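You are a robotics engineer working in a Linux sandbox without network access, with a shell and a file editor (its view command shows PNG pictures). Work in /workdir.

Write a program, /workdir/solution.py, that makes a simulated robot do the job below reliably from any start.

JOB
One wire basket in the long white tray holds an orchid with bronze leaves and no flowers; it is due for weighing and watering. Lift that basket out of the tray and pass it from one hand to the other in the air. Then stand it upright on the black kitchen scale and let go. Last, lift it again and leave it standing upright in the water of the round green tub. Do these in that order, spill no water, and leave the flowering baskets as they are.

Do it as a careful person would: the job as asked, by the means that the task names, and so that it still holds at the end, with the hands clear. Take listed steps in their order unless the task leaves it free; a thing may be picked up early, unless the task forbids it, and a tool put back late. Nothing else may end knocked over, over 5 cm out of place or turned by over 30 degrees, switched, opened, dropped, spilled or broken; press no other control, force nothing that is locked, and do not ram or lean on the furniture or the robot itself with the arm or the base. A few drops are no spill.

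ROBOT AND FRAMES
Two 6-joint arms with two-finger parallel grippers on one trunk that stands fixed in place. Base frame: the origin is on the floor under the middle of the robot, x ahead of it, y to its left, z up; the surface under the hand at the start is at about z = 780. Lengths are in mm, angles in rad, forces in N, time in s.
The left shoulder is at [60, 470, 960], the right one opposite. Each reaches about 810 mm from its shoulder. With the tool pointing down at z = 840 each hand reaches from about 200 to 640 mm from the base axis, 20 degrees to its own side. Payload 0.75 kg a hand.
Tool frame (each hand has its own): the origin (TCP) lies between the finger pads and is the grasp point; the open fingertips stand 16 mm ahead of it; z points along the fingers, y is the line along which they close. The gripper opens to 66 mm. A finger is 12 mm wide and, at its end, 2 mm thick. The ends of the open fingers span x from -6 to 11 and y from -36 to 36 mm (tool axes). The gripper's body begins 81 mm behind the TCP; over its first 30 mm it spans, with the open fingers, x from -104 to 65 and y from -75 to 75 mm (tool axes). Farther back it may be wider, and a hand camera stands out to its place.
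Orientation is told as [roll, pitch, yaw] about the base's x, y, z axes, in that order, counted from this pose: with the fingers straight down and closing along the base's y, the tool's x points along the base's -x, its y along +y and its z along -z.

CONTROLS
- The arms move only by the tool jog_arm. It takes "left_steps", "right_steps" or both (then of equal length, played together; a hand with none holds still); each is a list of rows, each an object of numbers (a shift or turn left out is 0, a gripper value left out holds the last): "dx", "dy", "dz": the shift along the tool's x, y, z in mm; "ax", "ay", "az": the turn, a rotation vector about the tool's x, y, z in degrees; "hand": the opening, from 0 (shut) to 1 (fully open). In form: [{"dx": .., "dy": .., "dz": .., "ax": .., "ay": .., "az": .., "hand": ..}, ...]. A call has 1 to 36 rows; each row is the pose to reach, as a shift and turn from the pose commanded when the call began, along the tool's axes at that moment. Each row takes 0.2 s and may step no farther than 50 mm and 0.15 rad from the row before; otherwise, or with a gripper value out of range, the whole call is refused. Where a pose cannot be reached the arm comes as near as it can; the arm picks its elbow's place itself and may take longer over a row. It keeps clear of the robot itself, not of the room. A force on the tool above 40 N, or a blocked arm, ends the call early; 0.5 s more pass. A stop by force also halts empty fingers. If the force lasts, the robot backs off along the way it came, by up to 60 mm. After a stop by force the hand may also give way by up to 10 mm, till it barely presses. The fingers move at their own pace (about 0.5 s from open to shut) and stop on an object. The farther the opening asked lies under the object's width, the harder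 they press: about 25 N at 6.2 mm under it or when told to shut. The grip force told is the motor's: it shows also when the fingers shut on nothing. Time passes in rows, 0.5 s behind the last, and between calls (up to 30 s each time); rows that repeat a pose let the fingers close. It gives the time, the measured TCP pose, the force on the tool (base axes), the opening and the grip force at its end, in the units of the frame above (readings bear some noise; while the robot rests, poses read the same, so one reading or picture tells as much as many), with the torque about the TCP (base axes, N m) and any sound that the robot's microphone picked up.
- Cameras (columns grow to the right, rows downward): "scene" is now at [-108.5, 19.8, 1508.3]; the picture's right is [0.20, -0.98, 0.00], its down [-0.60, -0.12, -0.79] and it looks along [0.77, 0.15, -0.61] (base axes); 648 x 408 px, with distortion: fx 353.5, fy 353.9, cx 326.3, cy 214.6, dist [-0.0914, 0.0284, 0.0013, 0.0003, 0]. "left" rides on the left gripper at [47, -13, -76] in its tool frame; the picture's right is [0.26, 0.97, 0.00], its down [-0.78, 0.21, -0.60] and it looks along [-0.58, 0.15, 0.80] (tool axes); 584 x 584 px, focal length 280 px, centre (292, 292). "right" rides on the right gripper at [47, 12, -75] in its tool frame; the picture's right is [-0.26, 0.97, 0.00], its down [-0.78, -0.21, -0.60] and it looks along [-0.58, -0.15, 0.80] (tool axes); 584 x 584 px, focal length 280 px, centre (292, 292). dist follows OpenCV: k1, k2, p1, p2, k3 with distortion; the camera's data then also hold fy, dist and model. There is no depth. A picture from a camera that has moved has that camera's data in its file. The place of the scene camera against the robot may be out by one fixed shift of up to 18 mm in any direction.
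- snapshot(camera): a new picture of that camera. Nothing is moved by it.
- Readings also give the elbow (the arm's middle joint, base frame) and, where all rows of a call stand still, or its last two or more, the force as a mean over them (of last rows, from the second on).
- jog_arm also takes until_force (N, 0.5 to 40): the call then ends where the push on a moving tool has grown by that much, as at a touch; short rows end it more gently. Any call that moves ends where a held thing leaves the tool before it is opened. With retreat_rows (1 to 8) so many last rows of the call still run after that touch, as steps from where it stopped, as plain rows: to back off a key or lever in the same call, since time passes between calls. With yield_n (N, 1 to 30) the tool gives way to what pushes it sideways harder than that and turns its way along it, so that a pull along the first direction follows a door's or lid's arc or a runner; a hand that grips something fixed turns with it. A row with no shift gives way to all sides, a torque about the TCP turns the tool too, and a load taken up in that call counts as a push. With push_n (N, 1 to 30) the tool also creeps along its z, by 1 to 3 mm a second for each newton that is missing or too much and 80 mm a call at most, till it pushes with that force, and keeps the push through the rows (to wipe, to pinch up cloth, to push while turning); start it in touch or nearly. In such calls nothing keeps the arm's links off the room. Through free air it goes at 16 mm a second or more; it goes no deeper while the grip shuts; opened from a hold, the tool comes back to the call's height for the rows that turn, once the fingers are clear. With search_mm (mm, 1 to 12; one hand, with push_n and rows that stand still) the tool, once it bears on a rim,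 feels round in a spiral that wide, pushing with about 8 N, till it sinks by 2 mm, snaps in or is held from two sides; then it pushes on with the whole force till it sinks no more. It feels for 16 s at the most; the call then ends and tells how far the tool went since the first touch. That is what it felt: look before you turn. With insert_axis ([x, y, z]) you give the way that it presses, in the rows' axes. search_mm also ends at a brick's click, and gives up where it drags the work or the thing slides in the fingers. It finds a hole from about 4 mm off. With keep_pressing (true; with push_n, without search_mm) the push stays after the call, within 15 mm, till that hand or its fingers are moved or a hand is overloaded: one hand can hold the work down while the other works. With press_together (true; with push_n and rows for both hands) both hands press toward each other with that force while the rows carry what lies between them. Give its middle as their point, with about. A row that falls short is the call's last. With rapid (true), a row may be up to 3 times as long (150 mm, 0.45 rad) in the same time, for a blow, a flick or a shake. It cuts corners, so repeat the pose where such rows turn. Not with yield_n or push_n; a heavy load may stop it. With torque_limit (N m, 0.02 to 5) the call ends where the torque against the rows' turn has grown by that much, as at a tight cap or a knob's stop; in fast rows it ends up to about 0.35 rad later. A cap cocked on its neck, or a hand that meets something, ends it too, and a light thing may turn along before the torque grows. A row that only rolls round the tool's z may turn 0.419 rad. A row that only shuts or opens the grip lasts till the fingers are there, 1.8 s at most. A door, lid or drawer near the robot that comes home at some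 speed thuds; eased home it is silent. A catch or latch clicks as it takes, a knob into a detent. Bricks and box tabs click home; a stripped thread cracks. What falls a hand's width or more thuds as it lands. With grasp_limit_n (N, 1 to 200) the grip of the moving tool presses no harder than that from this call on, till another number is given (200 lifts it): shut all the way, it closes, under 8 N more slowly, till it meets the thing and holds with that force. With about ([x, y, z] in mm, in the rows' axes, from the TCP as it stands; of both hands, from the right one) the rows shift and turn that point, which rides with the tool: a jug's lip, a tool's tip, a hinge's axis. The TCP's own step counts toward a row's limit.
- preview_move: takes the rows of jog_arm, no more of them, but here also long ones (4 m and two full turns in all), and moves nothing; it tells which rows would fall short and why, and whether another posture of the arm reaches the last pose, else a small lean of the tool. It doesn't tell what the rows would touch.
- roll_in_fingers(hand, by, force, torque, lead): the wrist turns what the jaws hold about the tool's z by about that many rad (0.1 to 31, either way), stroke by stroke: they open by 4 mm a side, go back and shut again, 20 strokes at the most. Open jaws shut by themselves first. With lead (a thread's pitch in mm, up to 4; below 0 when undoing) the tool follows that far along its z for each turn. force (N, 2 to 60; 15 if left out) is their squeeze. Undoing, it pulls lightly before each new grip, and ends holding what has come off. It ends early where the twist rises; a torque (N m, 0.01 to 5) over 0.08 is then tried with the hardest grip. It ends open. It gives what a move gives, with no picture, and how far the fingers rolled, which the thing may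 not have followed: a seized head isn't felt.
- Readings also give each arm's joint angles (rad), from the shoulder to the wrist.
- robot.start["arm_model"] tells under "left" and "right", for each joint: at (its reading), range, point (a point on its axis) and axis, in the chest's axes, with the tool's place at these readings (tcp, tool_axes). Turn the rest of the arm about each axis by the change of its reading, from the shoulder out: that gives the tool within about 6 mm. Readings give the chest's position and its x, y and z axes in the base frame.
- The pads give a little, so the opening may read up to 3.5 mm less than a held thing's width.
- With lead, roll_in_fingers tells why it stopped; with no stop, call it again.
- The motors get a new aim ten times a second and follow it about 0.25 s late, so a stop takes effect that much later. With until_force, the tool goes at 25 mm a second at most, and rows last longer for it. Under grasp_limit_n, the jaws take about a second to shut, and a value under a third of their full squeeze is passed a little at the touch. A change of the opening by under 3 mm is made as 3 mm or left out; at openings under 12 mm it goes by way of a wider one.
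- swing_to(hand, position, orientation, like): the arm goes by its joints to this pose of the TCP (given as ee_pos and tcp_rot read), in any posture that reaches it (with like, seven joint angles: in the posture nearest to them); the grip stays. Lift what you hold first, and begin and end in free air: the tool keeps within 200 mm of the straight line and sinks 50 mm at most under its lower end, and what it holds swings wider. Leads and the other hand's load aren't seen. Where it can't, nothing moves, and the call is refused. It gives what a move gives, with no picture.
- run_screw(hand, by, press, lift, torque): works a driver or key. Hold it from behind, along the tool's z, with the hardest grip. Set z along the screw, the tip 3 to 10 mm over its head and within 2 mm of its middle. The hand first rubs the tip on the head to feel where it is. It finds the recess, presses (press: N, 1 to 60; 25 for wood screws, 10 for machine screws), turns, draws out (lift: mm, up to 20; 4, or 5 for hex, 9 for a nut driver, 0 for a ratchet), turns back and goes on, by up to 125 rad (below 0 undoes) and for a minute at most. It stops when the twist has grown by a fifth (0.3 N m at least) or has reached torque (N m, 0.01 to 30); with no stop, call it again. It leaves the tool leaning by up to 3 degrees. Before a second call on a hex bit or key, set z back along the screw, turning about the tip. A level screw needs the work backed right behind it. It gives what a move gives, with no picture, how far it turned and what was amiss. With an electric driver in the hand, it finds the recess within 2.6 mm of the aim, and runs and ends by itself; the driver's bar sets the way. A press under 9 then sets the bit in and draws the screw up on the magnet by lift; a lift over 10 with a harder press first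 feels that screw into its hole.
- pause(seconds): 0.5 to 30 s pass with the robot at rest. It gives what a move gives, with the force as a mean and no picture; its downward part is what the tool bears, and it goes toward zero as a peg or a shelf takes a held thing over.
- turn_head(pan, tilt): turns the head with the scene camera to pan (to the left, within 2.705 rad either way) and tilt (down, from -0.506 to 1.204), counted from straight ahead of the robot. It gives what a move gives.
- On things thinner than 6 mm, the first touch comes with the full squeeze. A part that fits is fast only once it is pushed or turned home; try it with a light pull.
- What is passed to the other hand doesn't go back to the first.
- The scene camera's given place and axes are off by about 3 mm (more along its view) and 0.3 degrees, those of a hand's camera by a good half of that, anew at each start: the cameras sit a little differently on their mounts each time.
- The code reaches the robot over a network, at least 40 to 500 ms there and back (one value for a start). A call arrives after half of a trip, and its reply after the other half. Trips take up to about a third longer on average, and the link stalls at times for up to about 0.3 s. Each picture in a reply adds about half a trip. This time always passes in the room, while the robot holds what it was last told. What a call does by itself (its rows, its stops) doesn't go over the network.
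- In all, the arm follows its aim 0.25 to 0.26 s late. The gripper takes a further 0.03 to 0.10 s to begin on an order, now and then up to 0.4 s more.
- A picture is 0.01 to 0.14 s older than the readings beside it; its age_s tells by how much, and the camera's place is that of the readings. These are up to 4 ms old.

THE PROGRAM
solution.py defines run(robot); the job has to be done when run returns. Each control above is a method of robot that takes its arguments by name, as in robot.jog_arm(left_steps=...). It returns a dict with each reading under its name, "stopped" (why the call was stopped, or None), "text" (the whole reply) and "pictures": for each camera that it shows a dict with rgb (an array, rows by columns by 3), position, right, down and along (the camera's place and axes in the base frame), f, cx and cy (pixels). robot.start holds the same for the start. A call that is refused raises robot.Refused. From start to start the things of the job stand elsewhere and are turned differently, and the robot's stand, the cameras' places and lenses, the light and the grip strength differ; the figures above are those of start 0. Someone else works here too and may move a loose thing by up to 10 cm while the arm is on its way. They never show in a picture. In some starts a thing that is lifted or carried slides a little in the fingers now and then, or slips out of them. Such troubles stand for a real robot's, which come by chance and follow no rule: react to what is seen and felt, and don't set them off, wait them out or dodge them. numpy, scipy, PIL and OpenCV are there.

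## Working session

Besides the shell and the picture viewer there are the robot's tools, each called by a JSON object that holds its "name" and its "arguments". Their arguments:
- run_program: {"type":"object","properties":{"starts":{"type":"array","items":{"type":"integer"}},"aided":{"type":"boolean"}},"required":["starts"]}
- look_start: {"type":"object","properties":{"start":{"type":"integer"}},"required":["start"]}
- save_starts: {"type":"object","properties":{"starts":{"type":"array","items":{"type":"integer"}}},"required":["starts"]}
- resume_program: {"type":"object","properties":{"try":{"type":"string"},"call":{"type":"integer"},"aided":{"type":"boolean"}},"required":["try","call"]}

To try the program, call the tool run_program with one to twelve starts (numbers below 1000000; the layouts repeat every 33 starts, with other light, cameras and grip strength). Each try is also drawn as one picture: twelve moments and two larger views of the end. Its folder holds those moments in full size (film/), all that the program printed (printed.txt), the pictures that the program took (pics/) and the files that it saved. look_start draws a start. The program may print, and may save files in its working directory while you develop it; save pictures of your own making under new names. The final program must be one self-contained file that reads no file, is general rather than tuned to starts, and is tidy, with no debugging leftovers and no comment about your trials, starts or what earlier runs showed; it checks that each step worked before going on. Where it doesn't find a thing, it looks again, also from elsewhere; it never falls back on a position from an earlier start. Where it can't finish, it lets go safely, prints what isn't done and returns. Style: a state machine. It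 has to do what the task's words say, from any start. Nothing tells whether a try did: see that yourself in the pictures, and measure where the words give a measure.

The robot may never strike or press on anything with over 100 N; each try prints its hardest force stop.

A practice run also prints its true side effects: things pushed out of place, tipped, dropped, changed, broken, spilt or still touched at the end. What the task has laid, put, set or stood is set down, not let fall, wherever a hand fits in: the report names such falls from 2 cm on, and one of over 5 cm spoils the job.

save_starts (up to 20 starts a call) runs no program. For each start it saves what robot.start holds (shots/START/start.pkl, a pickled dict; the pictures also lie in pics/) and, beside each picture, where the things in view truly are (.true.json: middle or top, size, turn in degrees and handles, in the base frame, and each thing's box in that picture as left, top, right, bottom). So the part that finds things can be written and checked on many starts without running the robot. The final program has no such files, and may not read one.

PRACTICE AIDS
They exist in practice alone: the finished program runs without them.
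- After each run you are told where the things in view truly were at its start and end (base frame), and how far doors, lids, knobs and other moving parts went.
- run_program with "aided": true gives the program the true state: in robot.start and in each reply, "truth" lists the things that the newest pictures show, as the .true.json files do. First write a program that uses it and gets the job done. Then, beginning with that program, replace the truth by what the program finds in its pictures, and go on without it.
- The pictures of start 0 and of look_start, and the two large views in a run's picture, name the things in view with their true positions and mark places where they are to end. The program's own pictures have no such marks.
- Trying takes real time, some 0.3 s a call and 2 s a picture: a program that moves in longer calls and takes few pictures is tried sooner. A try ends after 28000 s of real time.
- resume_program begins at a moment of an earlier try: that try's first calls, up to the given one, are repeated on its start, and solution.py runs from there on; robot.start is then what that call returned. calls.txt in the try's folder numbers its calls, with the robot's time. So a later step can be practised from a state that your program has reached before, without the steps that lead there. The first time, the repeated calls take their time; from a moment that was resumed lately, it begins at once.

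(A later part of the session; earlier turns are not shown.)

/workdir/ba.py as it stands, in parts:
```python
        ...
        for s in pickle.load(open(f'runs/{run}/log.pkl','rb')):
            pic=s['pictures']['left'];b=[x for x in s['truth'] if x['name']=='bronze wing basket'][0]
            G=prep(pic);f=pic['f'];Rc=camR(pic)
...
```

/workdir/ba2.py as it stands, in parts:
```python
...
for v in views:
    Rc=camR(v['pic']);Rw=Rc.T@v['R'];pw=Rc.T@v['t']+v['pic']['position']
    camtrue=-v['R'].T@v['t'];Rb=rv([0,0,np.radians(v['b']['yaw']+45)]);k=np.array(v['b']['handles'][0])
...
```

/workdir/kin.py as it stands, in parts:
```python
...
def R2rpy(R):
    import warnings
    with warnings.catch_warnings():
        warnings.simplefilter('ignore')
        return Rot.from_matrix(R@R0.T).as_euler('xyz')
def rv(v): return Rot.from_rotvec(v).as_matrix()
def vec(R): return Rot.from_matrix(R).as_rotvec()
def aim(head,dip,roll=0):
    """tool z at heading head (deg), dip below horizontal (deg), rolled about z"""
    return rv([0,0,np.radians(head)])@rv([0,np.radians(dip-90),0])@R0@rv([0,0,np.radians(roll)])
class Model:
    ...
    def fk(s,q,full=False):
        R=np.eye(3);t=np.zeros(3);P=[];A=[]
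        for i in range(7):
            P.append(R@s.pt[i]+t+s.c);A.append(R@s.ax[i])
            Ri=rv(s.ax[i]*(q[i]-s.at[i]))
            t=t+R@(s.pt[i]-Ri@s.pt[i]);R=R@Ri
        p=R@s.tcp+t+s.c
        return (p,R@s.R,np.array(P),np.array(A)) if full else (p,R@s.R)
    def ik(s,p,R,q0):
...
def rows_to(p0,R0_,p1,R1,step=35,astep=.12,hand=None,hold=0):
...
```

View /workdir/v/a.png

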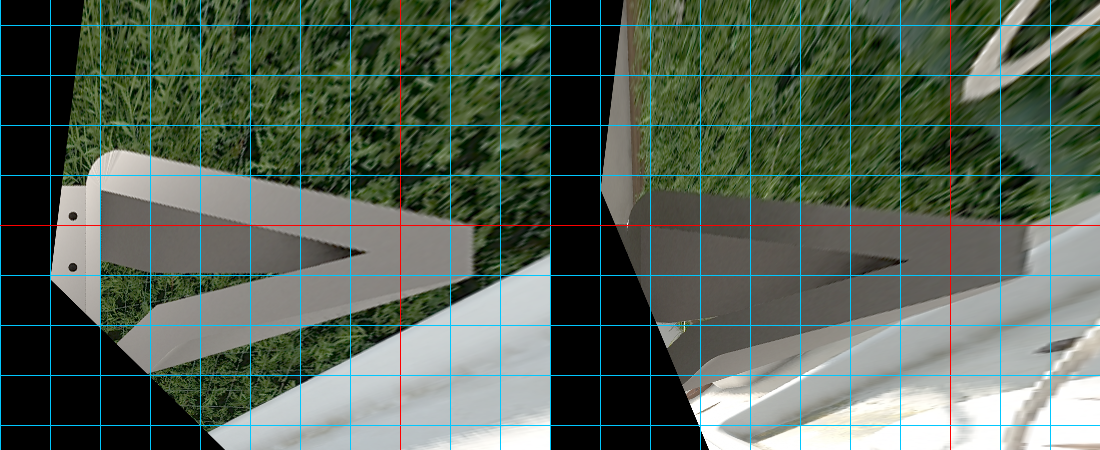

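```bash
cd /workdir; cat > wire.py <<'E'
import cv2
import numpy as np
from scipy.interpolate import CubicSpline
from scipy.ndimage import map_coordinates
from scipy.spatial.transform import Rotation


def turn(v):
    return Rotation.from_rotvec(v).as_matrix()


def rotvec(R):
    return Rotation.from_matrix(R).as_rotvec()


def unit(v):
    return v / np.linalg.norm(v, axis=-1, keepdims=True)


WIRE = 2.6


def hanger_model():
    """Points and tangents along the ring, the four loops and the four hanger wires."""
    a = np.linspace(0, 2 * np.pi, 27)
    curves = [np.c_[12.2 * np.cos(a) - 0.3, 0.7 - 2.6 * np.cos(a), 22.2 + 12.5 * np.sin(a)]]
    a = np.linspace(-2.2, 2.2, 16)
    out = 15.7 + 12.2 * np.cos(a) + 1.65 * np.sin(a)
    up = 5.9 - 2.6 * np.cos(a) + 7.75 * np.sin(a)
    levels = [-150, -120, -90, -60, -35, -18, -6]
    z = np.linspace(-140, -14, 22)
    spread = CubicSpline(levels, [61.0, 56.6, 45.9, 31.6, 18.0, 9.5, 4.9])(z)
    lean = np.outer(CubicSpline(levels, [9.1, 8.2, 7.2, 5.2, 2.9, 1.55, 0.7])(z), [-0.3, 1])
    for c, s in ((1, 0), (0, 1), (-1, 0), (0, -1)):
        curves.append(np.c_[out * c, out * s, up])
        curves.append(np.c_[np.outer(spread, [c, s]) + lean, z])
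    return (np.vstack([(c[1:] + c[:-1]) / 2 for c in curves]),
            unit(np.vstack([c[1:] - c[:-1] for c in curves])))


POINTS, TANGENTS = hanger_model()


class WireView:
    """Finds the basket's hanger in one picture of a hand camera. Poses are in the camera's frame."""

    def __init__(self, pic):
        self.f, self.centre = pic['f'], np.array([pic['cx'], pic['cy']])
        white = pic['rgb'].min(axis=2).astype(np.float32)
        self.grey = cv2.GaussianBlur(np.log(white + 20), (0, 0), 0.7)
        grain = np.abs(self.grey - cv2.GaussianBlur(self.grey, (0, 0), 2.5))
        self.noise = 0.05 + 4 * cv2.medianBlur(np.clip(grain * 1000, 0, 255).astype(np.uint8), 41) / 1000
        self.size = np.array(white.shape[::-1])

    def pixels(self, P):
        return P[..., :2] / np.maximum(P[..., 2:], 5) * self.f + self.centre

    def outline(self, R, t):
        """Pixels, normals and widths of the model's wires, and which of them can be seen."""
        P = POINTS @ R.T + t
        u = self.pixels(P)
        d = (self.pixels(P + 0.1 * TANGENTS @ R.T) - u) * P[:, 2:] / (0.1 * self.f)
        seen = (np.linalg.norm(d, axis=1) > 0.3) & (P[:, 2] > 25) & (u > 4).all(1) & (u < self.size - 5).all(1)
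        d = unit(d + 1e-9)
        return u, np.c_[-d[:, 1], d[:, 0]], WIRE * self.f / np.maximum(P[:, 2], 25), seen

    @staticmethod
    def evidence(left, middle, right, noise):
        """0 to 1: how clearly a line stands out, lighter or darker than both its sides."""
        line = np.maximum(middle - np.maximum(left, right), 0.8 * (np.minimum(left, right) - middle))
        line = np.maximum(line, 0)
        return line ** 2 / (line ** 2 + noise ** 2)

    def line_maps(self, width):
        """Half-size maps of line evidence for eight directions."""
        maps = []
        for a in np.arange(8) * np.pi / 8:
            n = np.array([np.cos(a), np.sin(a)])
            y, x = np.mgrid[-7:8, -7:8]
            kernel = np.exp(-0.5 * ((x * n[0] + y * n[1]) / (0.2 * width + 0.2)) ** 2 - 0.5 * ((y * n[0] - x * n[1]) / 2.2) ** 2)
            g = cv2.filter2D(self.grey, -1, (kernel / kernel.sum()).astype(np.float32))
            sides = [cv2.warpAffine(g, np.c_[np.eye(2), s * n * (width / 2 + 2)], tuple(self.size),
                                    borderMode=cv2.BORDER_REPLICATE) for s in (-1, 1)]
            e = self.evidence(sides[0], g, sides[1], self.noise).astype(np.float32)
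            e = cv2.GaussianBlur(cv2.dilate(e, np.ones((3, 3))), (0, 0), 1.5)
            maps.append(cv2.resize(e - cv2.blur(e, (41, 41)), None, fx=0.5, fy=0.5, interpolation=cv2.INTER_AREA))
        return maps

    def candidates(self, R, t, reach, turns):
        """Best matches of the knot within reach mm of t, for the given turns about its upright axis."""
        far = np.linalg.norm(t)
        span = int(np.clip(reach * self.f / t[2] / 2, 6, 110))
        maps = np.pad(self.line_maps(WIRE * self.f / t[2]), ((0, 0), (span, span), (span, span)))
        steps = int(min(reach / far, 0.35) / 0.06 + 0.5)
        top = POINTS[:, 2] > -55
        found = []
        for yaw in turns:
            Ry = R @ turn([0, 0, yaw])
            for scale in np.exp(0.06 * np.arange(-steps, steps + 1)):
                u, n, _, seen = self.outline(Ry, t * scale)
                use = top & seen
                if use.sum() < 30:
                    continue
                bins = np.round(np.arctan2(n[use, 1], n[use, 0]) / (np.pi / 8)).astype(int) % 8
                votes = np.zeros((2 * span + 1,) * 2, np.float32)
                for b, (x, y) in zip(bins, (u[use] / 2).astype(int)):
                    votes += maps[b, y:y + 2 * span + 1, x:x + 2 * span + 1]
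                _, best, _, (x, y) = cv2.minMaxLoc(votes)
                t2 = t * scale + np.array([x - span, y - span, 0]) * 2 * t[2] * scale / self.f
                found.append((best, Ry, t2))
        return sorted(found, key=lambda c: -c[0])

    def match(self, R, t, search):
        """For each model point the nearest wire across it: pixel, normal, evidence and whether it is in view."""
        u, n, w, seen = self.outline(R, t)
        shifts = np.arange(-search, search + 0.01, 0.33)

        def grey(off):
            p = u[:, None] + n[:, None] * (shifts + off[:, None])[..., None]
            return map_coordinates(self.grey, [p[..., 1], p[..., 0]], order=1, mode='nearest')

        noise = map_coordinates(self.noise, [u[:, 1], u[:, 0]], order=0, mode='nearest')[:, None]
        middle = (grey(-0.3 * w) + grey(0 * w) + grey(0.3 * w)) / 3
        left, right = grey(-w / 2 - 1.8), grey(w / 2 + 1.8)
        e = self.evidence(left, middle, right, noise)
        peak = e * np.abs(2 * middle - left - right) * np.exp(-0.5 * (shifts / search) ** 2)
        j = peak.argmax(1)
        return u + n * shifts[j][:, None], n, e[np.arange(len(j)), j] * seen, seen

    def refine(self, R, t, up, lean, searches):
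        """Fits the pose to the wires. The basket's axis is expected within about lean rad of up."""
        for search in searches:
            q, n, e, _ = self.match(R, t, search)
            for _ in range(3):
                arm = POINTS @ R.T
                P = arm + t
                depth = np.maximum(P[:, 2:], 5)
                miss = ((self.pixels(P) - q) * n).sum(1)
                g = np.c_[n, -(n * P[:, :2] / depth).sum(1)] * self.f / depth
                J = np.c_[np.cross(arm, g), g]
                w = e ** 2 / (1 + (2.5 * miss / search) ** 2)
                A, b = J.T @ (J * w[:, None]) + np.diag([50.0] * 3 + [0.01] * 3), -J.T @ (w * miss)
                A[:3, :3] += (np.eye(3) - np.outer(up, up)) * (2.5 / lean) ** 2
                b[:3] += np.cross(R[:, 2], up) * (2.5 / lean) ** 2
                x = np.linalg.solve(A, b)
                R, t = turn(x[:3]) @ R, t + x[3:]
        _, _, e, seen = self.match(R, t, 0.7)
        knot = POINTS[:, 2] > -55
        return e.sum() + e[knot].sum(), e[knot].sum() / max(seen[knot].sum(), 60), R, t

    def find(self, R, t, reach, turns, lean=0.08):
        """The best fit near the pose R, t: share of the knot's wires that were seen, rotation, place."""
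        if t[2] < 30:
            return 0.0, R, t
        up = R[:, 2]
        fits = [self.refine(Rc, tc, up, lean, (6, 4, 3)) for _, Rc, tc in self.candidates(R, t, reach, turns)[:10]]
        if not fits:
            return 0.0, R, t
        _, _, R, t = max(fits, key=lambda fit: fit[0])
        fits = [self.refine(R @ turn([0, 0, half + yaw]), t, up, lean, (6, 4, 3, 2, 1.5))
                for half in (0, np.pi) for yaw in (-0.25, -0.1, 0, 0.1, 0.25)]
        return max(fits, key=lambda fit: fit[0])[1:]
E
cat > /tmp/t1.py <<'E'
import sys;sys.path.insert(0,'/workdir')
from wire import *
import pickle,time
np.set_printoptions(precision=1,suppress=True)
m,views=pickle.load(open('ba2.pkl','rb'))
rng=np.random.default_rng(0)
for v in views:
    pic=v['pic'];Rc=np.array([pic['right'],pic['down'],pic['along']])
    t=Rc@(np.array(v['b']['handles'][0])+rng.uniform(-15,15,3)-pic['position'])
    t0=time.time();s,R,t=WireView(pic).find(Rc,t,50,np.radians(np.arange(0,180,10)))
    print(v['run'],'%.2f'%s,t-v['t'],np.degrees(rotvec(v['R'].T@R)),'%.1fs'%(time.time()-t0))
E
python3 /tmp/t1.py
```

```text
002_start0 0.76 [ 0.4 -0.4 -3.4] [  -1.3    2.9 -179.4] 0.3s
002_start0 0.79 [ 0.5 -0.2 -1.5] [2.2 0.8 1.2] 0.3s
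002_start0 0.83 [ 1.  -0.4 -2.2] [ -1.    0.1 176.4] 0.3s
002_start0 0.57 [  1.6  -4.6 -19.4] [ 3.   3.4 31.8] 0.3s
002_start0 0.63 [-1.6 -0.1 -0.1] [  -2.6   11.2 -161. ] 0.3s
002_start0 0.52 [-2.4 -0.2 -3.1] [  -5.1    3.4 -143.7] 0.4s
002_start0 0.75 [-0.6 -0.1  0.9] [-0.5  1.7 -2.4] 0.3s
002_start0 0.82 [-0.1  0.4 -0.9] [  -0.7   -0.4 -178.4] 0.4s
002_start0 0.77 [-1.8  0.   1.7] [  -3.    -1.2 -162.8] 0.3s
003_start7 0.65 [-0.3  0.1  1.1] [-0.1 -2.3  0.2] 0.3s
003_start7 0.68 [-0.1 -1.1 -2.1] [-0.9 13.5  7.8] 0.3s
003_start7 0.84 [-0.1 -0.1 -0.2] [-0.1  0.4  0.1] 0.3s
003_start7 0.73 [ 0.  -0.2 -0.4] [0.  0.1 0.9] 0.3s
003_start7 0.70 [-0.1 -0.2 -0.6] [-0.1 -0.4  0.8] 0.3s
003_start7 0.76 [-0.  -0.3 -0.7] [0.1 1.4 3.4] 0.4s
003_start7 0.79 [-0.2  0.1 -1.1] [-0.1  0.6  0.1] 0.3s
003_start9 0.74 [ 0.2 -0.2 -0.9] [-0.1  0.1 -0.2] 0.3s
003_start9 0.81 [ 0.5 -0.6 -2. ] [-0.1 -0.3 -0.2] 0.3s
003_start9 0.59 [-1.9  1.7  4.7] [ 0.3 -2.1 83.7] 0.3s
003_start9 0.75 [ 0.4 -0.3 -0.8] [-0.2 -0.8  0.3] 0.3s
003_start9 0.72 [ 0.3 -0.2 -0.8] [-0.2 -0.9  0.4] 0.3s
003_start9 0.64 [0.7 0.1 1. ] [ -0.4   4.4 -89. ] 0.4s
003_start9 0.60 [0.5 0.1 1.9] [ 2.2  0.  89.7] 0.4s
003_start16 0.64 [-1.4  1.2  8.4] [ -2.    0.7 -87.6] 0.3s
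003_start16 0.64 [-0.7  1.9  6.4] [ -2.1   1.5 -88.2] 0.3s
003_start16 0.66 [-0.2 -0.5 -1.6] [0.4 1.3 0.4] 0.3s
003_start16 0.68 [0.2 0.5 0.5] [ -3.8   1.1 -89.2] 0.3s
003_start16 0.54 [-0.9  1.1  3.4] [ -4.7   1.2 -87. ] 0.4s
003_start16 0.68 [-0.1  0.1  0.4] [0.6 1.  0.6] 0.4s
003_start16 0.58 [-0.5  0.   0.5] [  1.3   0.3 -89.7] 0.3s
```

```bash
cd /workdir; python3 - <<'E'
s=open('wire.py').read()
a=s.index("    def candidates(");b=s.index("    def match(")
s=s[:a]+'''    def slide(self, maps, R, t, span):
        """Shifts the knot by up to 2 * span pixels to where it matches best: votes, rotation, place."""
        u, n, _, seen = self.outline(R, t)
        use = seen & KNOT
        bins = np.round(np.arctan2(n[use, 1], n[use, 0]) / (np.pi / 8)).astype(int) % 8
        votes = np.zeros((2 * span + 1,) * 2, np.float32)
        for b, (x, y) in zip(bins, (u[use] / 2).astype(int) + MARGIN - span):
            votes += maps[b, y:y + 2 * span + 1, x:x + 2 * span + 1]
        _, best, _, (x, y) = cv2.minMaxLoc(votes)
        return best, R, t + np.array([x - span, y - span, 0]) * 2 * t[2] / self.f

'''+s[b:]
s=s.replace("POINTS, TANGENTS = hanger_model()\n","POINTS, TANGENTS = hanger_model()\nKNOT = POINTS[:, 2] > -55\nMARGIN = 110\n")
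a=s.index("        _, _, e, seen = self.match(R, t, 0.7)")
s=s[:a]+'''        return self.rate(R, t) + (R, t)

    def rate(self, R, t):
        """How much wire the pose explains, with overlapping wires counted once, and the share seen of the knot."""
        u, n, e, seen = self.match(R, t, 0.7)
        close = np.exp(-((u[:, None] - u) ** 2).sum(-1) / (4 * self.f / np.linalg.norm(t)) ** 2) * (n @ n.T) ** 2
        weight = seen * np.where(KNOT, 1, 0.6) / close.sum(1)
        return (weight * (e - 0.2)).sum(), (weight * e)[KNOT].sum() / max(weight[KNOT].sum(), 25)

    def find(self, R, t, reach, turns, lean=0.08):
        """The best fit within reach mm of the pose R, t: share of the knot's wires seen, rotation, place."""
        if t[2] < 30:
            return 0.0, R, t
        up, best = R[:, 2], lambda fit: fit[0]
        maps = np.pad(self.line_maps(WIRE * self.f / t[2]), ((0, 0), (MARGIN, MARGIN), (MARGIN, MARGIN)))
        steps = int(min(reach / np.linalg.norm(t), 0.35) / 0.07 + 0.5)
        scales = np.exp(0.07 * np.arange(-steps, steps + 1))
        span = int(np.clip(reach * self.f / t[2] / 2, 6, MARGIN))
        turned = [R @ turn([0, 0, a]) for a in turns]
        t = max((self.slide(maps, Rt, t * s, span) for Rt in turned for s in scales), key=best)[2]
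        fits = []
        for Rt in turned:
            _, Rc, tc = max((self.slide(maps, turn(unit(t) * roll) @ Rt, t * s, 6)
                             for roll in (-lean, 0, lean) for s in (0.9, 0.95, 1, 1.05, 1.1)), key=best)
            fits.append(self.refine(Rc, tc, up, lean, (5, 4, 3, 2)))
        for _ in range(2):
            _, _, R, t = max(fits, key=best)
            fits += [self.refine(R @ turn([0, 0, quarter * np.pi / 2 + a]), t, up, lean, (5, 3, 2, 1.5))
                     for quarter in range(4) for a in (-0.15, 0, 0.15)]
        return max(fits, key=best)[1:]
'''
open('wire.py','w').write(s)
E
python3 /tmp/t1.py
```

```text
002_start0 0.80 [ 0.3 -0.4 -3.1] [  -1.3    2.9 -179.1] 0.5s
002_start0 0.83 [ 0.4 -0.2 -1.4] [2.2 0.8 1.1] 0.5s
002_start0 0.79 [-0.3  0.1  0.4] [-0.3  0.6 -0.1] 0.5s
002_start0 0.82 [ 0.1 -0.1 -1.1] [1.4 0.1 0. ] 0.5s
002_start0 0.81 [-0.3 -0.2  2.9] [ 6.4 -0.9 22.5] 0.5s
002_start0 0.87 [ 0.1  0.1 -0.5] [1.2 0.6 1. ] 0.6s
002_start0 0.68 [-0.1  0.   0.8] [0.2 0.5 2.4] 0.6s
002_start0 0.87 [ 0.1  0.3 -0.8] [0.3 0.3 1.6] 0.6s
002_start0 0.87 [ 0.4 -0.1 -1.9] [1.2 0.6 0.8] 0.5s
003_start7 0.75 [-0.3  0.1  0.8] [-0.1 -2.5  0.1] 0.5s
003_start7 0.74 [-0.3 -0.4 -0.3] [-2.5 12.2 -1.5] 0.5s
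003_start7 0.84 [-0.2 -0.   0. ] [-0.   0.4  0.1] 0.5s
003_start7 0.79 [ 0.  -0.2 -0.4] [0.  0.1 0.9] 0.5s
003_start7 0.73 [-0.1 -0.2 -0.6] [-0.1 -0.3  0.9] 0.6s
003_start7 0.90 [-0.  -0.3 -0.8] [0.1 1.4 3.2] 0.6s
003_start7 0.77 [-0.2  0.1 -1. ] [-0.1  0.6  0.1] 0.5s
003_start9 0.77 [ 0.2 -0.2 -0.8] [-0.   0.1 -0.3] 0.5s
003_start9 0.78 [ 1.1 -0.7 -3.2] [  0.1   4.3 -90. ] 0.6s
003_start9 0.57 [-4.   5.4 10.9] [ -1.1   7.  141.4] 0.6s
003_start9 0.81 [ 0.3 -0.3 -0.9] [-0.2 -0.6  0.9] 0.6s
003_start9 0.49 [ 0.8 -0.1  0. ] [-0.4 -6.9 89.9] 0.6s
003_start9 0.65 [ 0.7 -0.1 -0.1] [ -0.8   5.  -89.7] 0.6s
003_start9 0.71 [ 0.2  0.1 -0.4] [-0.4  0.7  0.9] 0.6s
003_start16 0.48 [-1.   5.4 34.8] [  -7.7    0.4 -153.7] 0.5s
003_start16 0.79 [-0.1 -0.3 -0.5] [0.8 0.9 0.1] 0.6s
003_start16 0.74 [-0.2 -0.5 -1.6] [0.4 1.3 0.4] 0.6s
003_start16 0.82 [-0.5  1.2  2.9] [0.5 0.1 3.8] 0.5s
003_start16 0.76 [-0.   0.1 -0.1] [0.2 0.1 1. ] 0.6s
003_start16 0.61 [-1.8 -0.1  4.1] [  -1.     5.9 -176.6] 0.6s
003_start16 0.73 [-0.2 -0.1  0. ] [-0.  -0.4  0.1] 0.6s
```

```bash
cd /workdir; cat > /tmp/t2.py <<'E'
import sys;sys.path.insert(0,'/workdir')
from wire import *
import pickle,time
np.set_printoptions(precision=1,suppress=True)
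m,views=pickle.load(open('ba2.pkl','rb'))
ims=[]
for i in (17,18,20,23,28):
    v=views[i];pic=v['pic'];W=WireView(pic);Rc=np.array([pic['right'],pic['down'],pic['along']])
    o=W.refine(v['R'],v['t'],Rc[:,2],.08,(2,1.5));print(i,W.rate(v['R'],v['t']),o[:2],W.refine(v['R'],v['t'],Rc[:,2],.08,(5,4,3,2))[:2],W.noise[300,300])
    q,n,e,seen=W.match(o[2],o[3],.7)
    im=cv2.resize(pic['rgb'][:,:,::-1],None,fx=3,fy=3)
    for (x,y),ee in zip(q*3+1,e): cv2.circle(im,(int(x),int(y)),2,(0,int(255*ee),int(255*(1-ee))),-1)
    c=(W.pixels(v['t'])*3).astype(int);im=np.pad(im,((800,800),(800,800),(0,0)))
    M=np.max(W.line_maps(WIRE*W.f/v['t'][2]),0);M=np.pad(cv2.resize(np.clip(M*400,0,255).astype(np.uint8),None,fx=6,fy=6),800)
    sl=np.s_[c[1]+800-300:c[1]+800+200,c[0]+800-170:c[0]+800+170]
    ims.append(np.vstack([im[sl][::-1,::-1],np.dstack([M[sl][::-1,::-1]]*3)]))
cv2.imwrite('v/a.png',np.hstack(ims))
E
python3 /tmp/t2.py
```

```text
17 (np.float64(45.18948162433968), np.float64(0.8622664391777546)) (np.float64(44.75607998054581), np.float64(0.8611778301383196)) (np.float64(44.850596571141594), np.float64(0.8628568978016683)) 0.078
18 (np.float64(30.316611484259624), np.float64(0.7258145851565015)) (np.float64(30.867966743125184), np.float64(0.725301831588039)) (np.float64(31.22648269868779), np.float64(0.7339014566350496)) 0.05
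20 (np.float64(32.05158186120681), np.float64(0.7314090944009638)) (np.float64(32.5236211664628), np.float64(0.7131876138357546)) (np.float64(32.72465851511478), np.float64(0.7062378487865061)) 0.238
23 (np.float64(21.728572662119078), np.float64(0.7138767822046372)) (np.float64(22.57729682821151), np.float64(0.709507023054669)) (np.float64(22.344810754806815), np.float64(0.7082862727961224)) 0.21000000000000002
28 (np.float64(24.40701058194799), np.float64(0.6910467049677937)) (np.float64(24.46013128056189), np.float64(0.6883730570908856)) (np.float64(24.4117123809385), np.float64(0.6739446232887041)) 0.302
```

View /workdir/v/a.png

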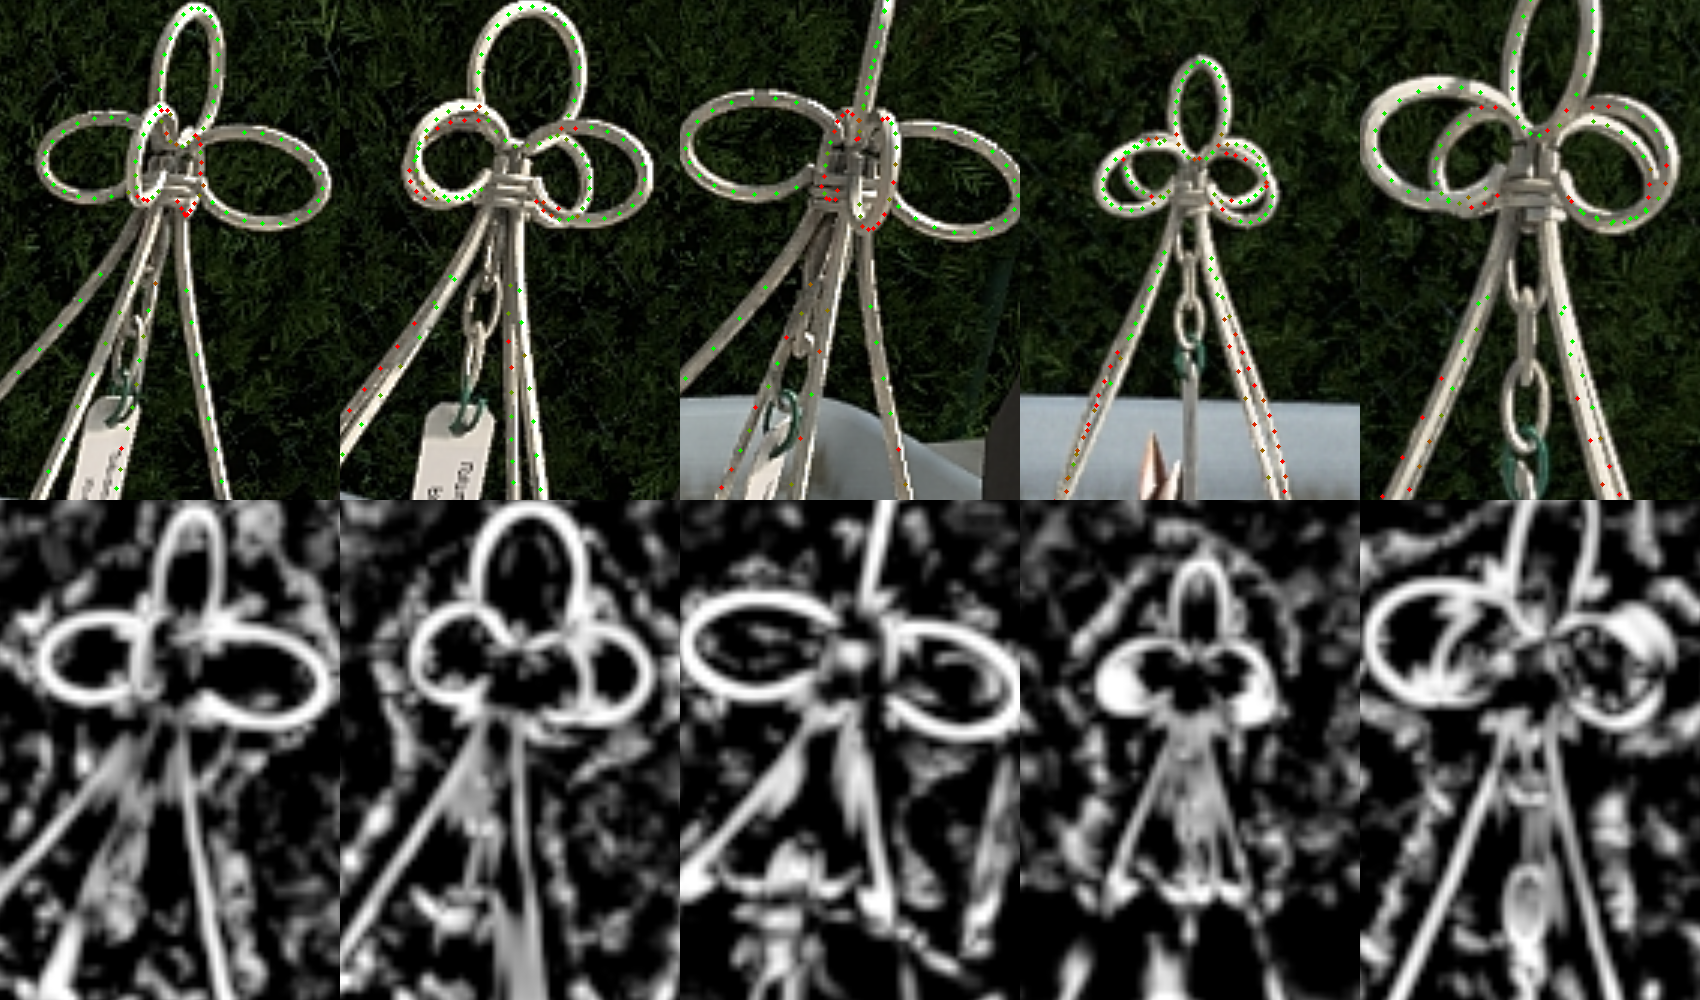

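```bash
cd /workdir; sed -i 's/line = np.maximum(middle - np.maximum(left, right), 0.8 \* (np.minimum(left, right) - middle))/line = middle - 0.75 * np.maximum(left, right) - 0.25 * np.minimum(left, right)/' wire.py; python3 /tmp/t1.py | awk '{printf "%s | ", $0} END{print ""}' | sed 's/00._start//g; s/  */ /g'
cat > exp.py <<'E'
import pickle
import numpy as np
from kin import *
from wire import *
np.set_printoptions(precision=1,suppress=True,linewidth=160)
class Bot:
    def __init__(s,robot):
        s.robot=robot;s.r=robot.start;s.log=[];s.moves=[]
        s.M={k:Model(robot.start,k) for k in('left','right')}
        s.cmd={k:pose(s.r,k) for k in s.M};s.truth=robot.start.get('truth')
    def pose(s,k): return pose(s.r,k)
    def q(s,k): return np.array(s.r[k+'_joint angles'])
    def rec(s,k):
        s.moves.append((k,s.cmd[k],{a:b for a,b in s.r.items() if a not in('pictures','truth')}))
        if s.r['stopped'] or 'reach' in s.r['text']: print('!!',s.r['stopped'],[l for l in s.r['text'].split('\n') if 'reach' in l])
    def jog(s,k,p,R,step=30,**kw):
        p0,Ra=s.pose(k);rows=rows_to(p0,Ra,p,R,step=step,hold=1)
        s.r=s.robot.jog_arm(**{k+'_steps':rows},**kw)
        c,C=s.cmd[k];s.cmd[k]=(c+C@Ra.T@(p-p0),C@Ra.T@R);s.rec(k)
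    def go(s,k,p,R,tol=2,n=6,step=30):
        for i in range(n):
            s.jog(k,p,R,step);e=s.pose(k)[0]-p
            if np.linalg.norm(e)<tol:break
        print('go',k,p,'n',i+1,'err',e,np.degrees(vec(s.pose(k)[1]@R.T)),'F',s.r[k+'_contact_force'])
    def swing(s,k,p,R):
        M=s.M[k];az=np.arctan2(p[1]-M.pt[0][1],p[0]-60)*M.ax[0][2]
        q,e=M.ik(p,R,[az,0,0,2,0,-.6,0])
        s.r=s.robot.swing_to(hand=k,position=list(map(float,p)),orientation=list(map(float,R2rpy(R))),like=list(map(float,q)))
        s.cmd[k]=(p,R);s.rec(k);print('swing',k,s.pose(k)[0]-p,np.degrees(s.q(k)-q))
    def grip(s,k,v,**kw):
        s.r=s.robot.jog_arm(**{k+'_steps':[{'hand':v}]*3},**kw);s.rec(k)
        print('grip',k,s.r[k+'_finger_gap'],s.r[k+'_gripper_force'])
    def snap(s,cam,tag=''):
        o=s.robot.snapshot(camera=cam);s.truth=o.get('truth')
        s.log.append(dict(cam=cam,tag=tag,pic=o['pictures'][cam],truth=s.truth,r={a:b for a,b in s.r.items() if a not in('pictures','truth')}))
        return o['pictures'][cam]
    def basket(s):
        return [t for t in s.truth if t['name']=='bronze wing basket'][0]
    def tb(s,tag=''):
        s.snap('scene',tag);b=s.basket();print('TRUE',tag,b['handles'],b['yaw'],b['tilt'],b['foot_top_z']);return b
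    def see(s,k,p,yaw,reach=30,turns=(-.2,0,.2),tag=''):
        pic=s.snap(k,tag);Rc=np.array([pic['right'],pic['down'],pic['along']])
        sc,R,t=WireView(pic).find(Rc@rv([0,0,yaw]),Rc@(p-pic['position']),reach,turns)
        s.log[-1]['fit']=(sc,R,t);s.log[-1]['prior']=(p,yaw)
        Rw=Rc.T@R;pw=Rc.T@t+pic['position'];tp,tR=s.pose(k)
        print('see',k,tag,'%.2f'%sc,pw,'in tool',tR.T@(pw-tp),'yaw %.0f'%np.degrees(np.arctan2(Rw[1,0],Rw[0,0])),'up',Rw[:2,2]*57.3)
        return pw,Rw
    def save(s): pickle.dump((s.log,s.moves),open('log.pkl','wb'))
def yawof(R): return np.arctan2(R[1,0],R[0,0])
E
cat > solution.py <<'E'
import sys;sys.path.insert(0,'/workdir')
from exp import *
def run(robot):
    B=Bot(robot)
    try: job(B)
    finally: B.save()
def job(B):
    b=B.basket();k=np.array(b['handles'][0]);yaw=np.radians(b['yaw']+45)
    h0=np.degrees(np.arctan2(k[1]-470,k[0]-60))
    off=np.clip((b['yaw']-h0+45)%90-45,-15,15);h=h0+off;print('head',h0,off,b['yaw'])
    R=aim(h,0);u=R[:,2];Z=np.array([0,0,1.])
    B.swing('left',k-160*u+30*Z,R)
    for back in (110,50,0,0):
        B.go('left',k-back*u-15*Z,R)
        k,Rk=B.see('left',k,yaw,40,tag=f'back{back}');yaw=yawof(Rk)
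    B.grip('left',0)
    B.see('left',k,yaw,15,np.radians(np.arange(-40,41,10)),'shut');B.tb('shut')
    p=B.pose('left')[0]
    B.go('left',p+100*Z,R,tol=5,step=20)
    k,Rk=B.see('left',B.pose('left')[0]+15*Z,yaw,15,np.radians(np.arange(-40,41,10)),'lifted');B.tb('lifted');print(B.r['left_finger_gap'])
    H=np.array([470,60,1075.]);R2=aim(-90,0)
    B.go('left',np.array([560,230,1085.]),aim(-45,0),tol=30,step=20)
    B.go('left',H,R2,tol=5,step=20)
    k,Rk=B.see('left',B.pose('left')[0]+15*Z,yawof(Rk)+np.radians(-90-h),15,np.radians(np.arange(-40,41,10)),'there');B.tb('there');print(B.r['left_finger_gap'])
    R3=aim(90,0);u=R3[:,2];yaw=yawof(Rk)
    B.go('right',np.array([330,-250,1100.]),B.pose('right')[1],tol=30)
    B.swing('right',k-170*u-43*Z,R3)
    for back in (170,110,60):
        B.go('right',k-back*u-43*Z,R3)
        B.see('right',k,yaw,40,tag=f'back{back}')
    B.tb();B.snap('left')
E
```

```text
0 0.86 [ 0.3 -0.3 -2.9] [ -1.5 2.6 -179.1] 0.5s | 0 0.88 [ 0.4 -0.2 -1.6] [2.1 0.7 1.2] 0.6s | 0 0.82 [ 0. -0.1 -0.6] [0.7 1.2 0.9] 0.5s | 0 0.86 [ 0. -0. -0.8] [ 0.9 0.2 -0.2] 0.5s | 0 0.85 [-0.3 -0.2 3. ] [ 6.3 -0.8 22.5] 0.6s | 0 0.89 [ 0. 0.1 -0.4] [0.6 0.6 0.6] 0.6s | 0 0.81 [-0.1 0.1 0.2] [0.3 0.6 1.3] 0.6s | 0 0.90 [ 0.1 0.3 -0.8] [0.2 0.2 1.3] 0.6s | 0 0.91 [ 0.3 -0.1 -1.9] [1.1 0.6 0.7] 0.6s | 7 0.80 [-0.8 0.8 5.6] [ 0.2 -3. -8.5] 0.5s | 7 0.85 [-0.2 -1.1 -2.3] [-1.7 12.5 6.3] 0.6s | 7 0.91 [-0.1 -0.3 -0.8] [0.1 0.1 0.4] 0.6s | 7 0.86 [-0. -0.2 -0.3] [0. 0. 0.9] 0.6s | 7 0.77 [-0.1 -0.3 -1.1] [-0.5 -1.7 0.3] 0.6s | 7 0.83 [ 0.2 -0.2 -0.7] [-0.6 -1.9 -1.8] 0.6s | 7 0.81 [-0.2 0.1 -0.7] [0.2 1.2 0.2] 0.5s | 9 0.69 [0.2 0.4 0.4] [ 5.9 1.2 90.6] 0.5s | 9 0.79 [ 1.2 -0.6 -2.7] [ 3.8 -1.2 90.3] 0.5s | 9 0.83 [ 0.4 -0.4 -1.2] [-0.5 0.1 0.2] 0.5s | 9 0.83 [ 0.4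 -0.4 -1.3] [ 0. -0.1 1.2] 0.5s | 9 0.63 [ 0.4 -0.1 -0.8] [ 1.2 -0.3 -90.3] 0.5s | 9 0.72 [ 0.9 -0.2 -2.3] [ -3.1 6.1 -89.5] 0.6s | 9 0.73 [-0.1 -0. -0.4] [-1. 0.8 -1.1] 0.6s | 16 0.85 [-0.3 -0.2 -3. ] [ 1.2 -0. 0.3] 0.5s | 16 0.89 [-0.3 -0.1 0.1] [1.1 0.4 1.5] 0.5s | 16 0.81 [-0.2 -0.3 -1. ] [0.5 1.4 0.6] 0.5s | 16 0.87 [-0.4 0.9 2.3] [0.6 0.1 3.4] 0.5s | 16 0.75 [-0.5 0.5 2.9] [ -0.2 1.7 -176.3] 0.6s | 16 0.81 [-0.5 0. 0.6] [ 0.7 -0.2 1.2] 0.6s | 16 0.77 [-0.2 -0. -0.1] [-0.1 -1.2 0.5] 0.6s | 
```

{"name": "run_program", "arguments": {"starts": [0], "aided": true}}

```text
start 0: the program ran to its end; ended at 74 s after 50 calls; force stops 4, the hardest at 40 N; side effects: basket bronze is still touched; picture: runs/004_start0/film.png
truly, at the start (base frame, mm): bronze wing basket middle [757.0, 221.0, 914.0], turned 14.0 degrees; kitchen scale pan top [428.0, 20.0, 798.0], turned -90.0 degrees; soak tub top [530.0, -200.0, 784.0], turned -90.0 degrees; kitchen scale tare button middle [324.0, -35.0, 799.0], slid to -0.0 (shut 0.0, open 2.0); kitchen scale middle [410.0, 20.0, 789.0], turned -90.0 degrees; soaking tub middle [530.0, -200.0, 831.0], turned -90.0 degrees; feed meter key middle [580.0, 24.0, 797.0], slid to -0.0 (shut 0.0, open 2.0)
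truly, at the end (base frame, mm): bronze wing basket middle [488.0, 66.0, 997.0], turned -88.0 degrees; kitchen scale pan top [428.0, 20.0, 798.0], turned -90.0 degrees; soak tub top [530.0, -200.0, 784.0], turned -90.0 degrees; bronze wing label middle [492.0, 56.0, 1011.0], turned to -1.0 degrees (shut -35.0, open 50.0); bronze wing orchid middle [483.0, 59.0, 932.0], turned -88.0 degrees; kitchen scale middle [410.0, 20.0, 789.0], turned -90.0 degrees; kitchen scale tare button middle [324.0, -35.0, 799.0], slid to -0.0 (shut 0.0, open 2.0); feed meter middle [580.0, 86.0, 788.0], turned -90.0 degrees; soaking tub middle [530.0, -200.0, 831.0], turned -90.0 degrees; long orchid leaf middle [797.0, -189.0, 1049.0], turned to -0.0 degrees (shut -60.0, open 70.0); long orchid leaf middle [739.0, -261.0, 938.0], turned to 0.0 degrees (shut -60.0, open 70.0); long orchid leaf middle [707.0, -294.0, 927.0], turned to -0.0 degrees (shut -60.0, open 70.0); long orchid leaf middle [775.0, -246.0, 938.0], turned to 0.0 degrees (shut -60.0, open 70.0); long orchid leaf middle [833.0, -179.0, 1003.0], turned to 0.0 degrees (shut -60.0, open 70.0); long orchid leaf middle [862.0, -142.0, 1033.0], turned to -0.0 degrees (shut -60.0, open 70.0); long orchid leaf middle [852.0, -154.0, 998.0], turned to -0.0 degrees (shut -60.0, open 70.0)
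truly, parts that move: kitchen scale tare button slides from 0 (shut) to 2 (open) mm: -0 at the start, -0 to -0 on the way, -0 at the end; feed meter key slides from 0 (shut) to 2 (open) mm: -0 at the start, -0 to -0 on the way, -0 at the end; bronze wing label turns from -35 (shut) to 50 (open) degrees: -0 at the start, -1 to -0 on the way, -1 at the end; rose skirt label turns from -35 (shut) to 50 (open) degrees: -0 at the start, -0 to -0 on the way, -0 at the end; long orchid leaf turns from -60 (shut) to 70 (open) degrees: -0 at the start, -0 to -0 on the way, -0 at the end; long orchid leaf turns from -60 (shut) to 70 (open) degrees: -0 at the start, -0 to -0 on the way, -0 at the end; long orchid leaf turns from -60 (shut) to 70 (open) degrees: 0 at the start, 0 to 0 on the way, 0 at the end; long orchid leaf turns from -60 (shut) to 70 (open) degrees: -0 at the start, -0 to -0 on the way, -0 at the end
 F [21.1, -9.4, -5.8]
see left back0 0.84 [ 751.2  207.1 1012.7] in tool [-16.7   0.6  -1.5] yaw 59 up [-2.2 -5.4]
go left [751.2 207.1 997.7] n 2 err [ 0.4  0.4 -1.3] [0.1 0.2 0.1] F [20.4, -9.5, -7.1]
see left back0 0.83 [ 752.   207.1 1013.2] in tool [-16.8  -0.4   0.3] yaw 58 up [-2.4 -5.5]
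grip left 19.2 25.3
see left shut 0.60 [ 751.   199.4 1011.8] in tool [-11.4  -7.1   0.7] yaw 41 up [-0.7 -5.1]
TRUE shut [[767.0, 212.0, 1008.0]] -4.0 1 [784.0, 1046.0]
!! stopped in row 7 (left hand): the force on the tool passed its limit at 40 N (the readings are from after the stop); the commanded pose is now the measured one []
!! stopped in row 3 (left hand): the force on the tool passed its limit at 40 N (the readings are from after the stop); the commanded pose is now the measured one []
!! stopped in row 2 (left hand): the force on the tool passed its limit at 40 N (the readings are from after the stop); the commanded pose is now the measured one []
!! stopped in row 5 (left hand): the force on the tool passed its limit at 40 N (the readings are from after the stop); the commanded pose is now the measured one []
go left [ 751.   206.6 1100.4] n 6 err [  7.9  -3.3 -70.2] [2.5 5.  0.2] F [-1.1, 0.7, -0.7]
see left lifted 0.62 [ 761.7  197.2 1042.2] in tool [-12.4  -5.5   2.2] yaw 41 up [ 3.5 -3.7]
TRUE lifted [[775.0, 206.0, 1040.0]] -5.0 5 [812.0, 1082.0]
18.8
go left [ 560.  230. 1085.] n 1 err [  2.8  -0.8 -14.1] [0.7 1.4 0.1] F [17.2, -7.6, -7.7]
go left [ 470.   60. 1075.] n 2 err [-1.7 -0.4 -1.5] [ 0.2 -0.2 -0.6] F [-16.5, 7.6, -3.2]
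see left there 0.27 [ 456.6   58.9 1071. ] in tool [  2.5 -11.7   0.8] yaw -56 up [ 2.9 -1.4]
TRUE there [[491.0, 61.0, 1091.0]] -88.0 5 [863.0, 1132.0]
18.2
go right [ 330. -250. 1100.] n 1 err [ 2.7  2.1 -5.9] [-0.1  0.7  0. ] F [13.7, 11.3, 7.8]
swing right [ 0.8  0.7 -1.7] [ 0.   0.2  0.  -0.3 -0.4  0.4  0.2]
go right [ 456.6 -111.1 1028. ] n 5 err [ 0.4 -0.1 -1.6] [-0.   0.2 -0. ] F [-8.8, -4.2, -1.5]
see right back170 0.75 [ 511.4   56.8 1072.3] in tool [-46.1 -54.1 168. ] yaw -44 up [3.5 3.2]
go right [ 456.6  -51.1 1028. ] n 4 err [ 0.   0.8 -0.6] [ 0. -0. -0.] F [5.6, 2.4, 2.9]
see right back110 0.76 [ 510.4   58.6 1076.1] in tool [-48.6 -53.7 108.9] yaw -45 up [3.8 3.5]
go right [ 456.6   -1.1 1028. ] n 2 err [ 1.2  0.  -1.6] [-0.1  0.2 -0.1] F [-14.6, -10.4, 2.4]
see right back60 0.55 [ 511.6   64.2 1082.3] in tool [-56.2 -53.5  65.2] yaw -135 up [ 5.7 -1.6]
TRUE  [[492.0, 60.0, 1091.0]] -88.0 5 [863.0, 1132.0]
```

```bash
cd /workdir; head -12 runs/004_start0/printed.txt | cut -c1-200; cat > show.py <<'E'
import sys;sys.path.insert(0,'/workdir')
from wire import *
import pickle
log,moves=pickle.load(open(f'runs/{sys.argv[1]}/log.pkl','rb'))
idx=[int(a) for a in sys.argv[2:]]
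print([(i,l['cam'][0],l['tag']) for i,l in enumerate(log)])
ims=[]
for i in idx:
    l=log[i];im=l['pic']['rgb'][:,:,::-1].copy()
    if 'fit' in l:
        sc,R,t=l['fit'];P=POINTS@R.T+t;u=P[:,:2]/P[:,2:]*l['pic']['f']+292
        for x,y in u: cv2.circle(im,(int(x+.5),int(y+.5)),1,(0,0,255),-1)
    if l['cam']!='scene': im=im[::-1,::-1].copy()
    else: im=np.pad(im[:,32:616],((88,88),(0,0),(0,0)))
    cv2.putText(im,f"{i} {l['cam']} {l['tag']}",(5,20),0,.6,(0,255,255),2);ims.append(im)
n=3 if len(ims)!=4 else 2
while len(ims)%n and len(ims)>n: ims.append(ims[0]*0)
cv2.imwrite('v/a.png',np.vstack([np.hstack(ims[i:i+n]) for i in range(0,len(ims),n)]))
E
python3 show.py 004_start0 0 3 4 8 11 12
cat > /tmp/f.py <<'E'
import sys;sys.path.insert(0,'/workdir')
from kin import *
import pickle
np.set_printoptions(precision=2,suppress=True,linewidth=170)
log,moves=pickle.load(open('runs/004_start0/log.pkl','rb'))
d=pickle.load(open('/workdir/shots/0/start.pkl','rb'))
for k,cmd,r in moves[:22]:
    M=Model(d,k);q=np.array(r[k+'_joint angles']);qc,e=M.ik(cmd[0],cmd[1],q)
    p,R,P,A=M.fk(q,True);J=np.vstack([np.cross(A,p-P).T/1000,A.T])
    tau=J.T@np.r_[r[k+'_contact_force'],r[k+'_wrist_torque']]
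    print(k[0],r['time'],'dq',np.degrees(q-qc)[[0,1,3,4,5,6]],'tau',tau[[0,1,3,4,5,6]],r[k+'_contact_force'],'fk',np.round(p-r[k+'_ee_pos'],1), 'STOP' if r['stopped'] else '')
E
python3 /tmp/f.py
```

```text
head -19.499443850966557 15.0 14.0
swing left [ 0.6  0.  -4.2] [-0.2  0.3  0.   0.1 -0.3  0.6  0.1]
go left [656.3 228.6 992. ] n 2 err [ 0.5 -0.5  0.5] [-0.  -0.2  0.2] F [-15.9, 6.9, 2.9]
see left back110 0.86 [ 751.9  201.8 1017. ] in tool [-24.1 -19.1  96.9] yaw 58 up [-2.5 -5.2]
go left [ 702.   205.7 1002. ] n 1 err [ 0.8 -1.   0.4] [-0.1 -0.  -0.1] F [-18.5, 8.7, 1.5]
see left back50 0.84 [ 752.4  206.  1016.7] in tool [-14.2   5.2  49.3] yaw 60 up [-2.  -5.6]
go left [ 752.4  206.  1001.7] n 6 err [ 0.2  0.5 -5.7] [ 0.5  0.2 -0.1] F [21.1, -9.4, -5.8]
see left back0 0.84 [ 751.2  207.1 1012.7] in tool [-16.7   0.6  -1.5] yaw 59 up [-2.2 -5.4]
go left [751.2 207.1 997.7] n 2 err [ 0.4  0.4 -1.3] [0.1 0.2 0.1] F [20.4, -9.5, -7.1]
see left back0 0.83 [ 752.   207.1 1013.2] in tool [-16.8  -0.4   0.3] yaw 58 up [-2.4 -5.5]
grip left 19.2 25.3
see left shut 0.60 [ 751.   199.4 1011.8] in tool [-11.4  -7.1   0.7] yaw 41 up [-0.7 -5.1]
[(0, 'l', 'back110'), (1, 'l', 'back50'), (2, 'l', 'back0'), (3, 'l', 'back0'), (4, 'l', 'shut'), (5, 's', 'shut'), (6, 'l', 'lifted'), (7, 's', 'lifted'), (8, 'l', 'there'), (9, 's', 'there'), (10, 'r', 'back170'), (11, 'r', 'back110'), (12, 'r', 'back60'), (13, 's', ''), (14, 'l', '')]
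l 3.6 dq [-0.18  0.25  0.07 -0.27  0.65  0.08] tau [-0.77 -3.13 -2.77 -0.55 -0.69 -0.16] [3.6, 0.4, 6.3] fk [ 0.1 -0.2 -0.4] 
l 5.3 dq [ 0.06  0.1   1.23 -0.09 -0.04  0.21] tau [-0.03 -2.49  1.66  0.51 -1.29  0.05] [-15.6, 5.9, 2.8] fk [-0.1 -0.2  1.1] 
l 6.6 dq [ 0.1   0.32  1.06  0.05 -0.17  0.08] tau [-0.53 -2.67  1.65  0.61 -1.42  0.07] [-15.9, 6.9, 2.9] fk [-0.2  0.1 -0.3] 
l 9.1 dq [ 0.08  0.43  0.81  0.02 -0.12  0.24] tau [-0.87 -2.22  1.89  0.46 -1.54 -0.06] [-18.5, 8.7, 1.5] fk [ 0.2  0.4 -0.1] 
l 11.6 dq [ 0.21  0.74  0.66  0.02 -0.14  0.26] tau [-0.61 -3.52  0.78  0.18 -1.91 -0.09] [-22.7, 9.2, 3.1] fk [-0.1 -0.4 -1. ] 
l 12.9 dq [ 0.17  1.11  0.07  0.53  0.14 -0.29] tau [ 0.29 -1.19 -0.63 -0.08 -0.5   0.02] [-1.9, -0.1, 1.2] fk [ 0.2  0.4 -0.3] 
l 14.2 dq [ 0.16  1.49 -0.14  0.58  0.34 -0.54] tau [ 1.09  0.25 -1.52 -0.25  1.08  0.12] [12.7, -6.0, 0.8] fk [-0.  -0.3 -0. ] 
l 15.5 dq [ 0.12  1.91  0.02  0.25  0.47 -0.02] tau [ 0.44  2.   -0.98 -0.25  1.01 -0.  ] [16.1, -6.8, -1.9] fk [-0.3 -0.5  0.5] 
l 16.8 dq [0.05 2.41 0.25 0.04 0.34 0.32] tau [-0.11  3.42  0.54 -0.02  1.43 -0.04] [12.9, -4.2, -3.6] fk [-0.4 -0.3 -0.8] 
l 18.2 dq [-0.01  2.74  0.35 -0.42  0.32  0.36] tau [ 1.07  5.31  0.46 -0.05  2.15  0.05] [21.1, -9.4, -5.8] fk [-0.4 -0.7  0.5] 
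l 20.5 dq [-0.06  3.01  0.06  0.13  0.35  0.02] tau [ 1.56  5.64  0.13 -0.16  2.63  0.07] [25.0, -11.3, -5.9] fk [-0.1 -0.5  1.1] 
l 21.8 dq [-0.09  3.16  0.08  0.4   0.38 -0.14] tau [1.32 6.18 1.04 0.08 2.33 0.11] [20.4, -9.5, -7.1] fk [-0.3 -0.3 -0.1] 
l 24.6 dq [-0.09  2.87  0.08 -0.24  0.26  0.03] tau [ 0.62  1.16 -1.86 -0.49  1.23 -0.05] [19.1, -7.8, -0.2] fk [0.1 0.2 0.7] 
l 28.5 dq [-0.06  8.37  3.11 -5.97 -0.47  6.38] tau [-0.14  1.24 -0.28  0.03  0.74  0.09] [8.4, -2.5, -0.9] fk [-0.   0.  -0.1] STOP
l 30.6 dq [-0.08 13.04  5.35 -7.61 -0.6   7.98] tau [ 1.02 19.54  9.26  1.23  2.61 -0.14] [22.8, -10.8, -24.4] fk [ 0.1 -0.  -0.3] 
l 31.9 dq [-0.08 17.82  7.08 -9.26 -0.98  9.76] tau [-0.71  1.38  0.9   0.03 -0.28 -0.11] [-0.2, 0.8, -2.1] fk [ 0.1  0.3 -0.3] STOP
l 33.8 dq [-0.09 22.52  7.99 -8.49 -1.08  8.58] tau [ 1.7  17.77  8.65  1.18  2.59 -0.1 ] [19.3, -10.0, -22.0] fk [ 0.3  0.4 -0.4] 
l 35.0 dq [ 0.02 27.57  8.25 -8.3  -1.39  8.48] tau [-0.46 -0.45  0.11 -0.11 -0.31 -0.12] [-2.9, 1.8, 0.2] fk [ 0.2  0.6 -0.2] STOP
l 37.0 dq [ 0.11 32.69  8.49 -7.72 -1.47  7.71] tau [-0.34  0.36  0.37 -0.06 -0.25 -0.12] [-1.1, 0.7, -0.7] fk [ 0.1  0.4 -0.3] STOP
l 41.9 dq [ 7.28 34.53  3.38 -1.71  7.65 -9.18] tau [-0.73  6.57  0.41  0.21  2.47  0.03] [17.2, -7.6, -7.7] fk [-0.3 -0.5 -0.5] 
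l 45.0 dq [ 0.25 33.53  4.99 -0.43  1.83 -1.17] tau [ 3.16 -0.15  3.73 -1.76 -2.15  0.07] [-16.7, 7.7, -3.9] fk [-0.2 -0.3  0.3] 
l 46.3 dq [ 0.18 33.64  5.09 -0.76  1.25 -1.4 ] tau [ 3.33 -0.25  3.5  -2.1  -2.18 -0.12] [-16.5, 7.6, -3.2] fk [-0.3 -0.4  0.7] 
```

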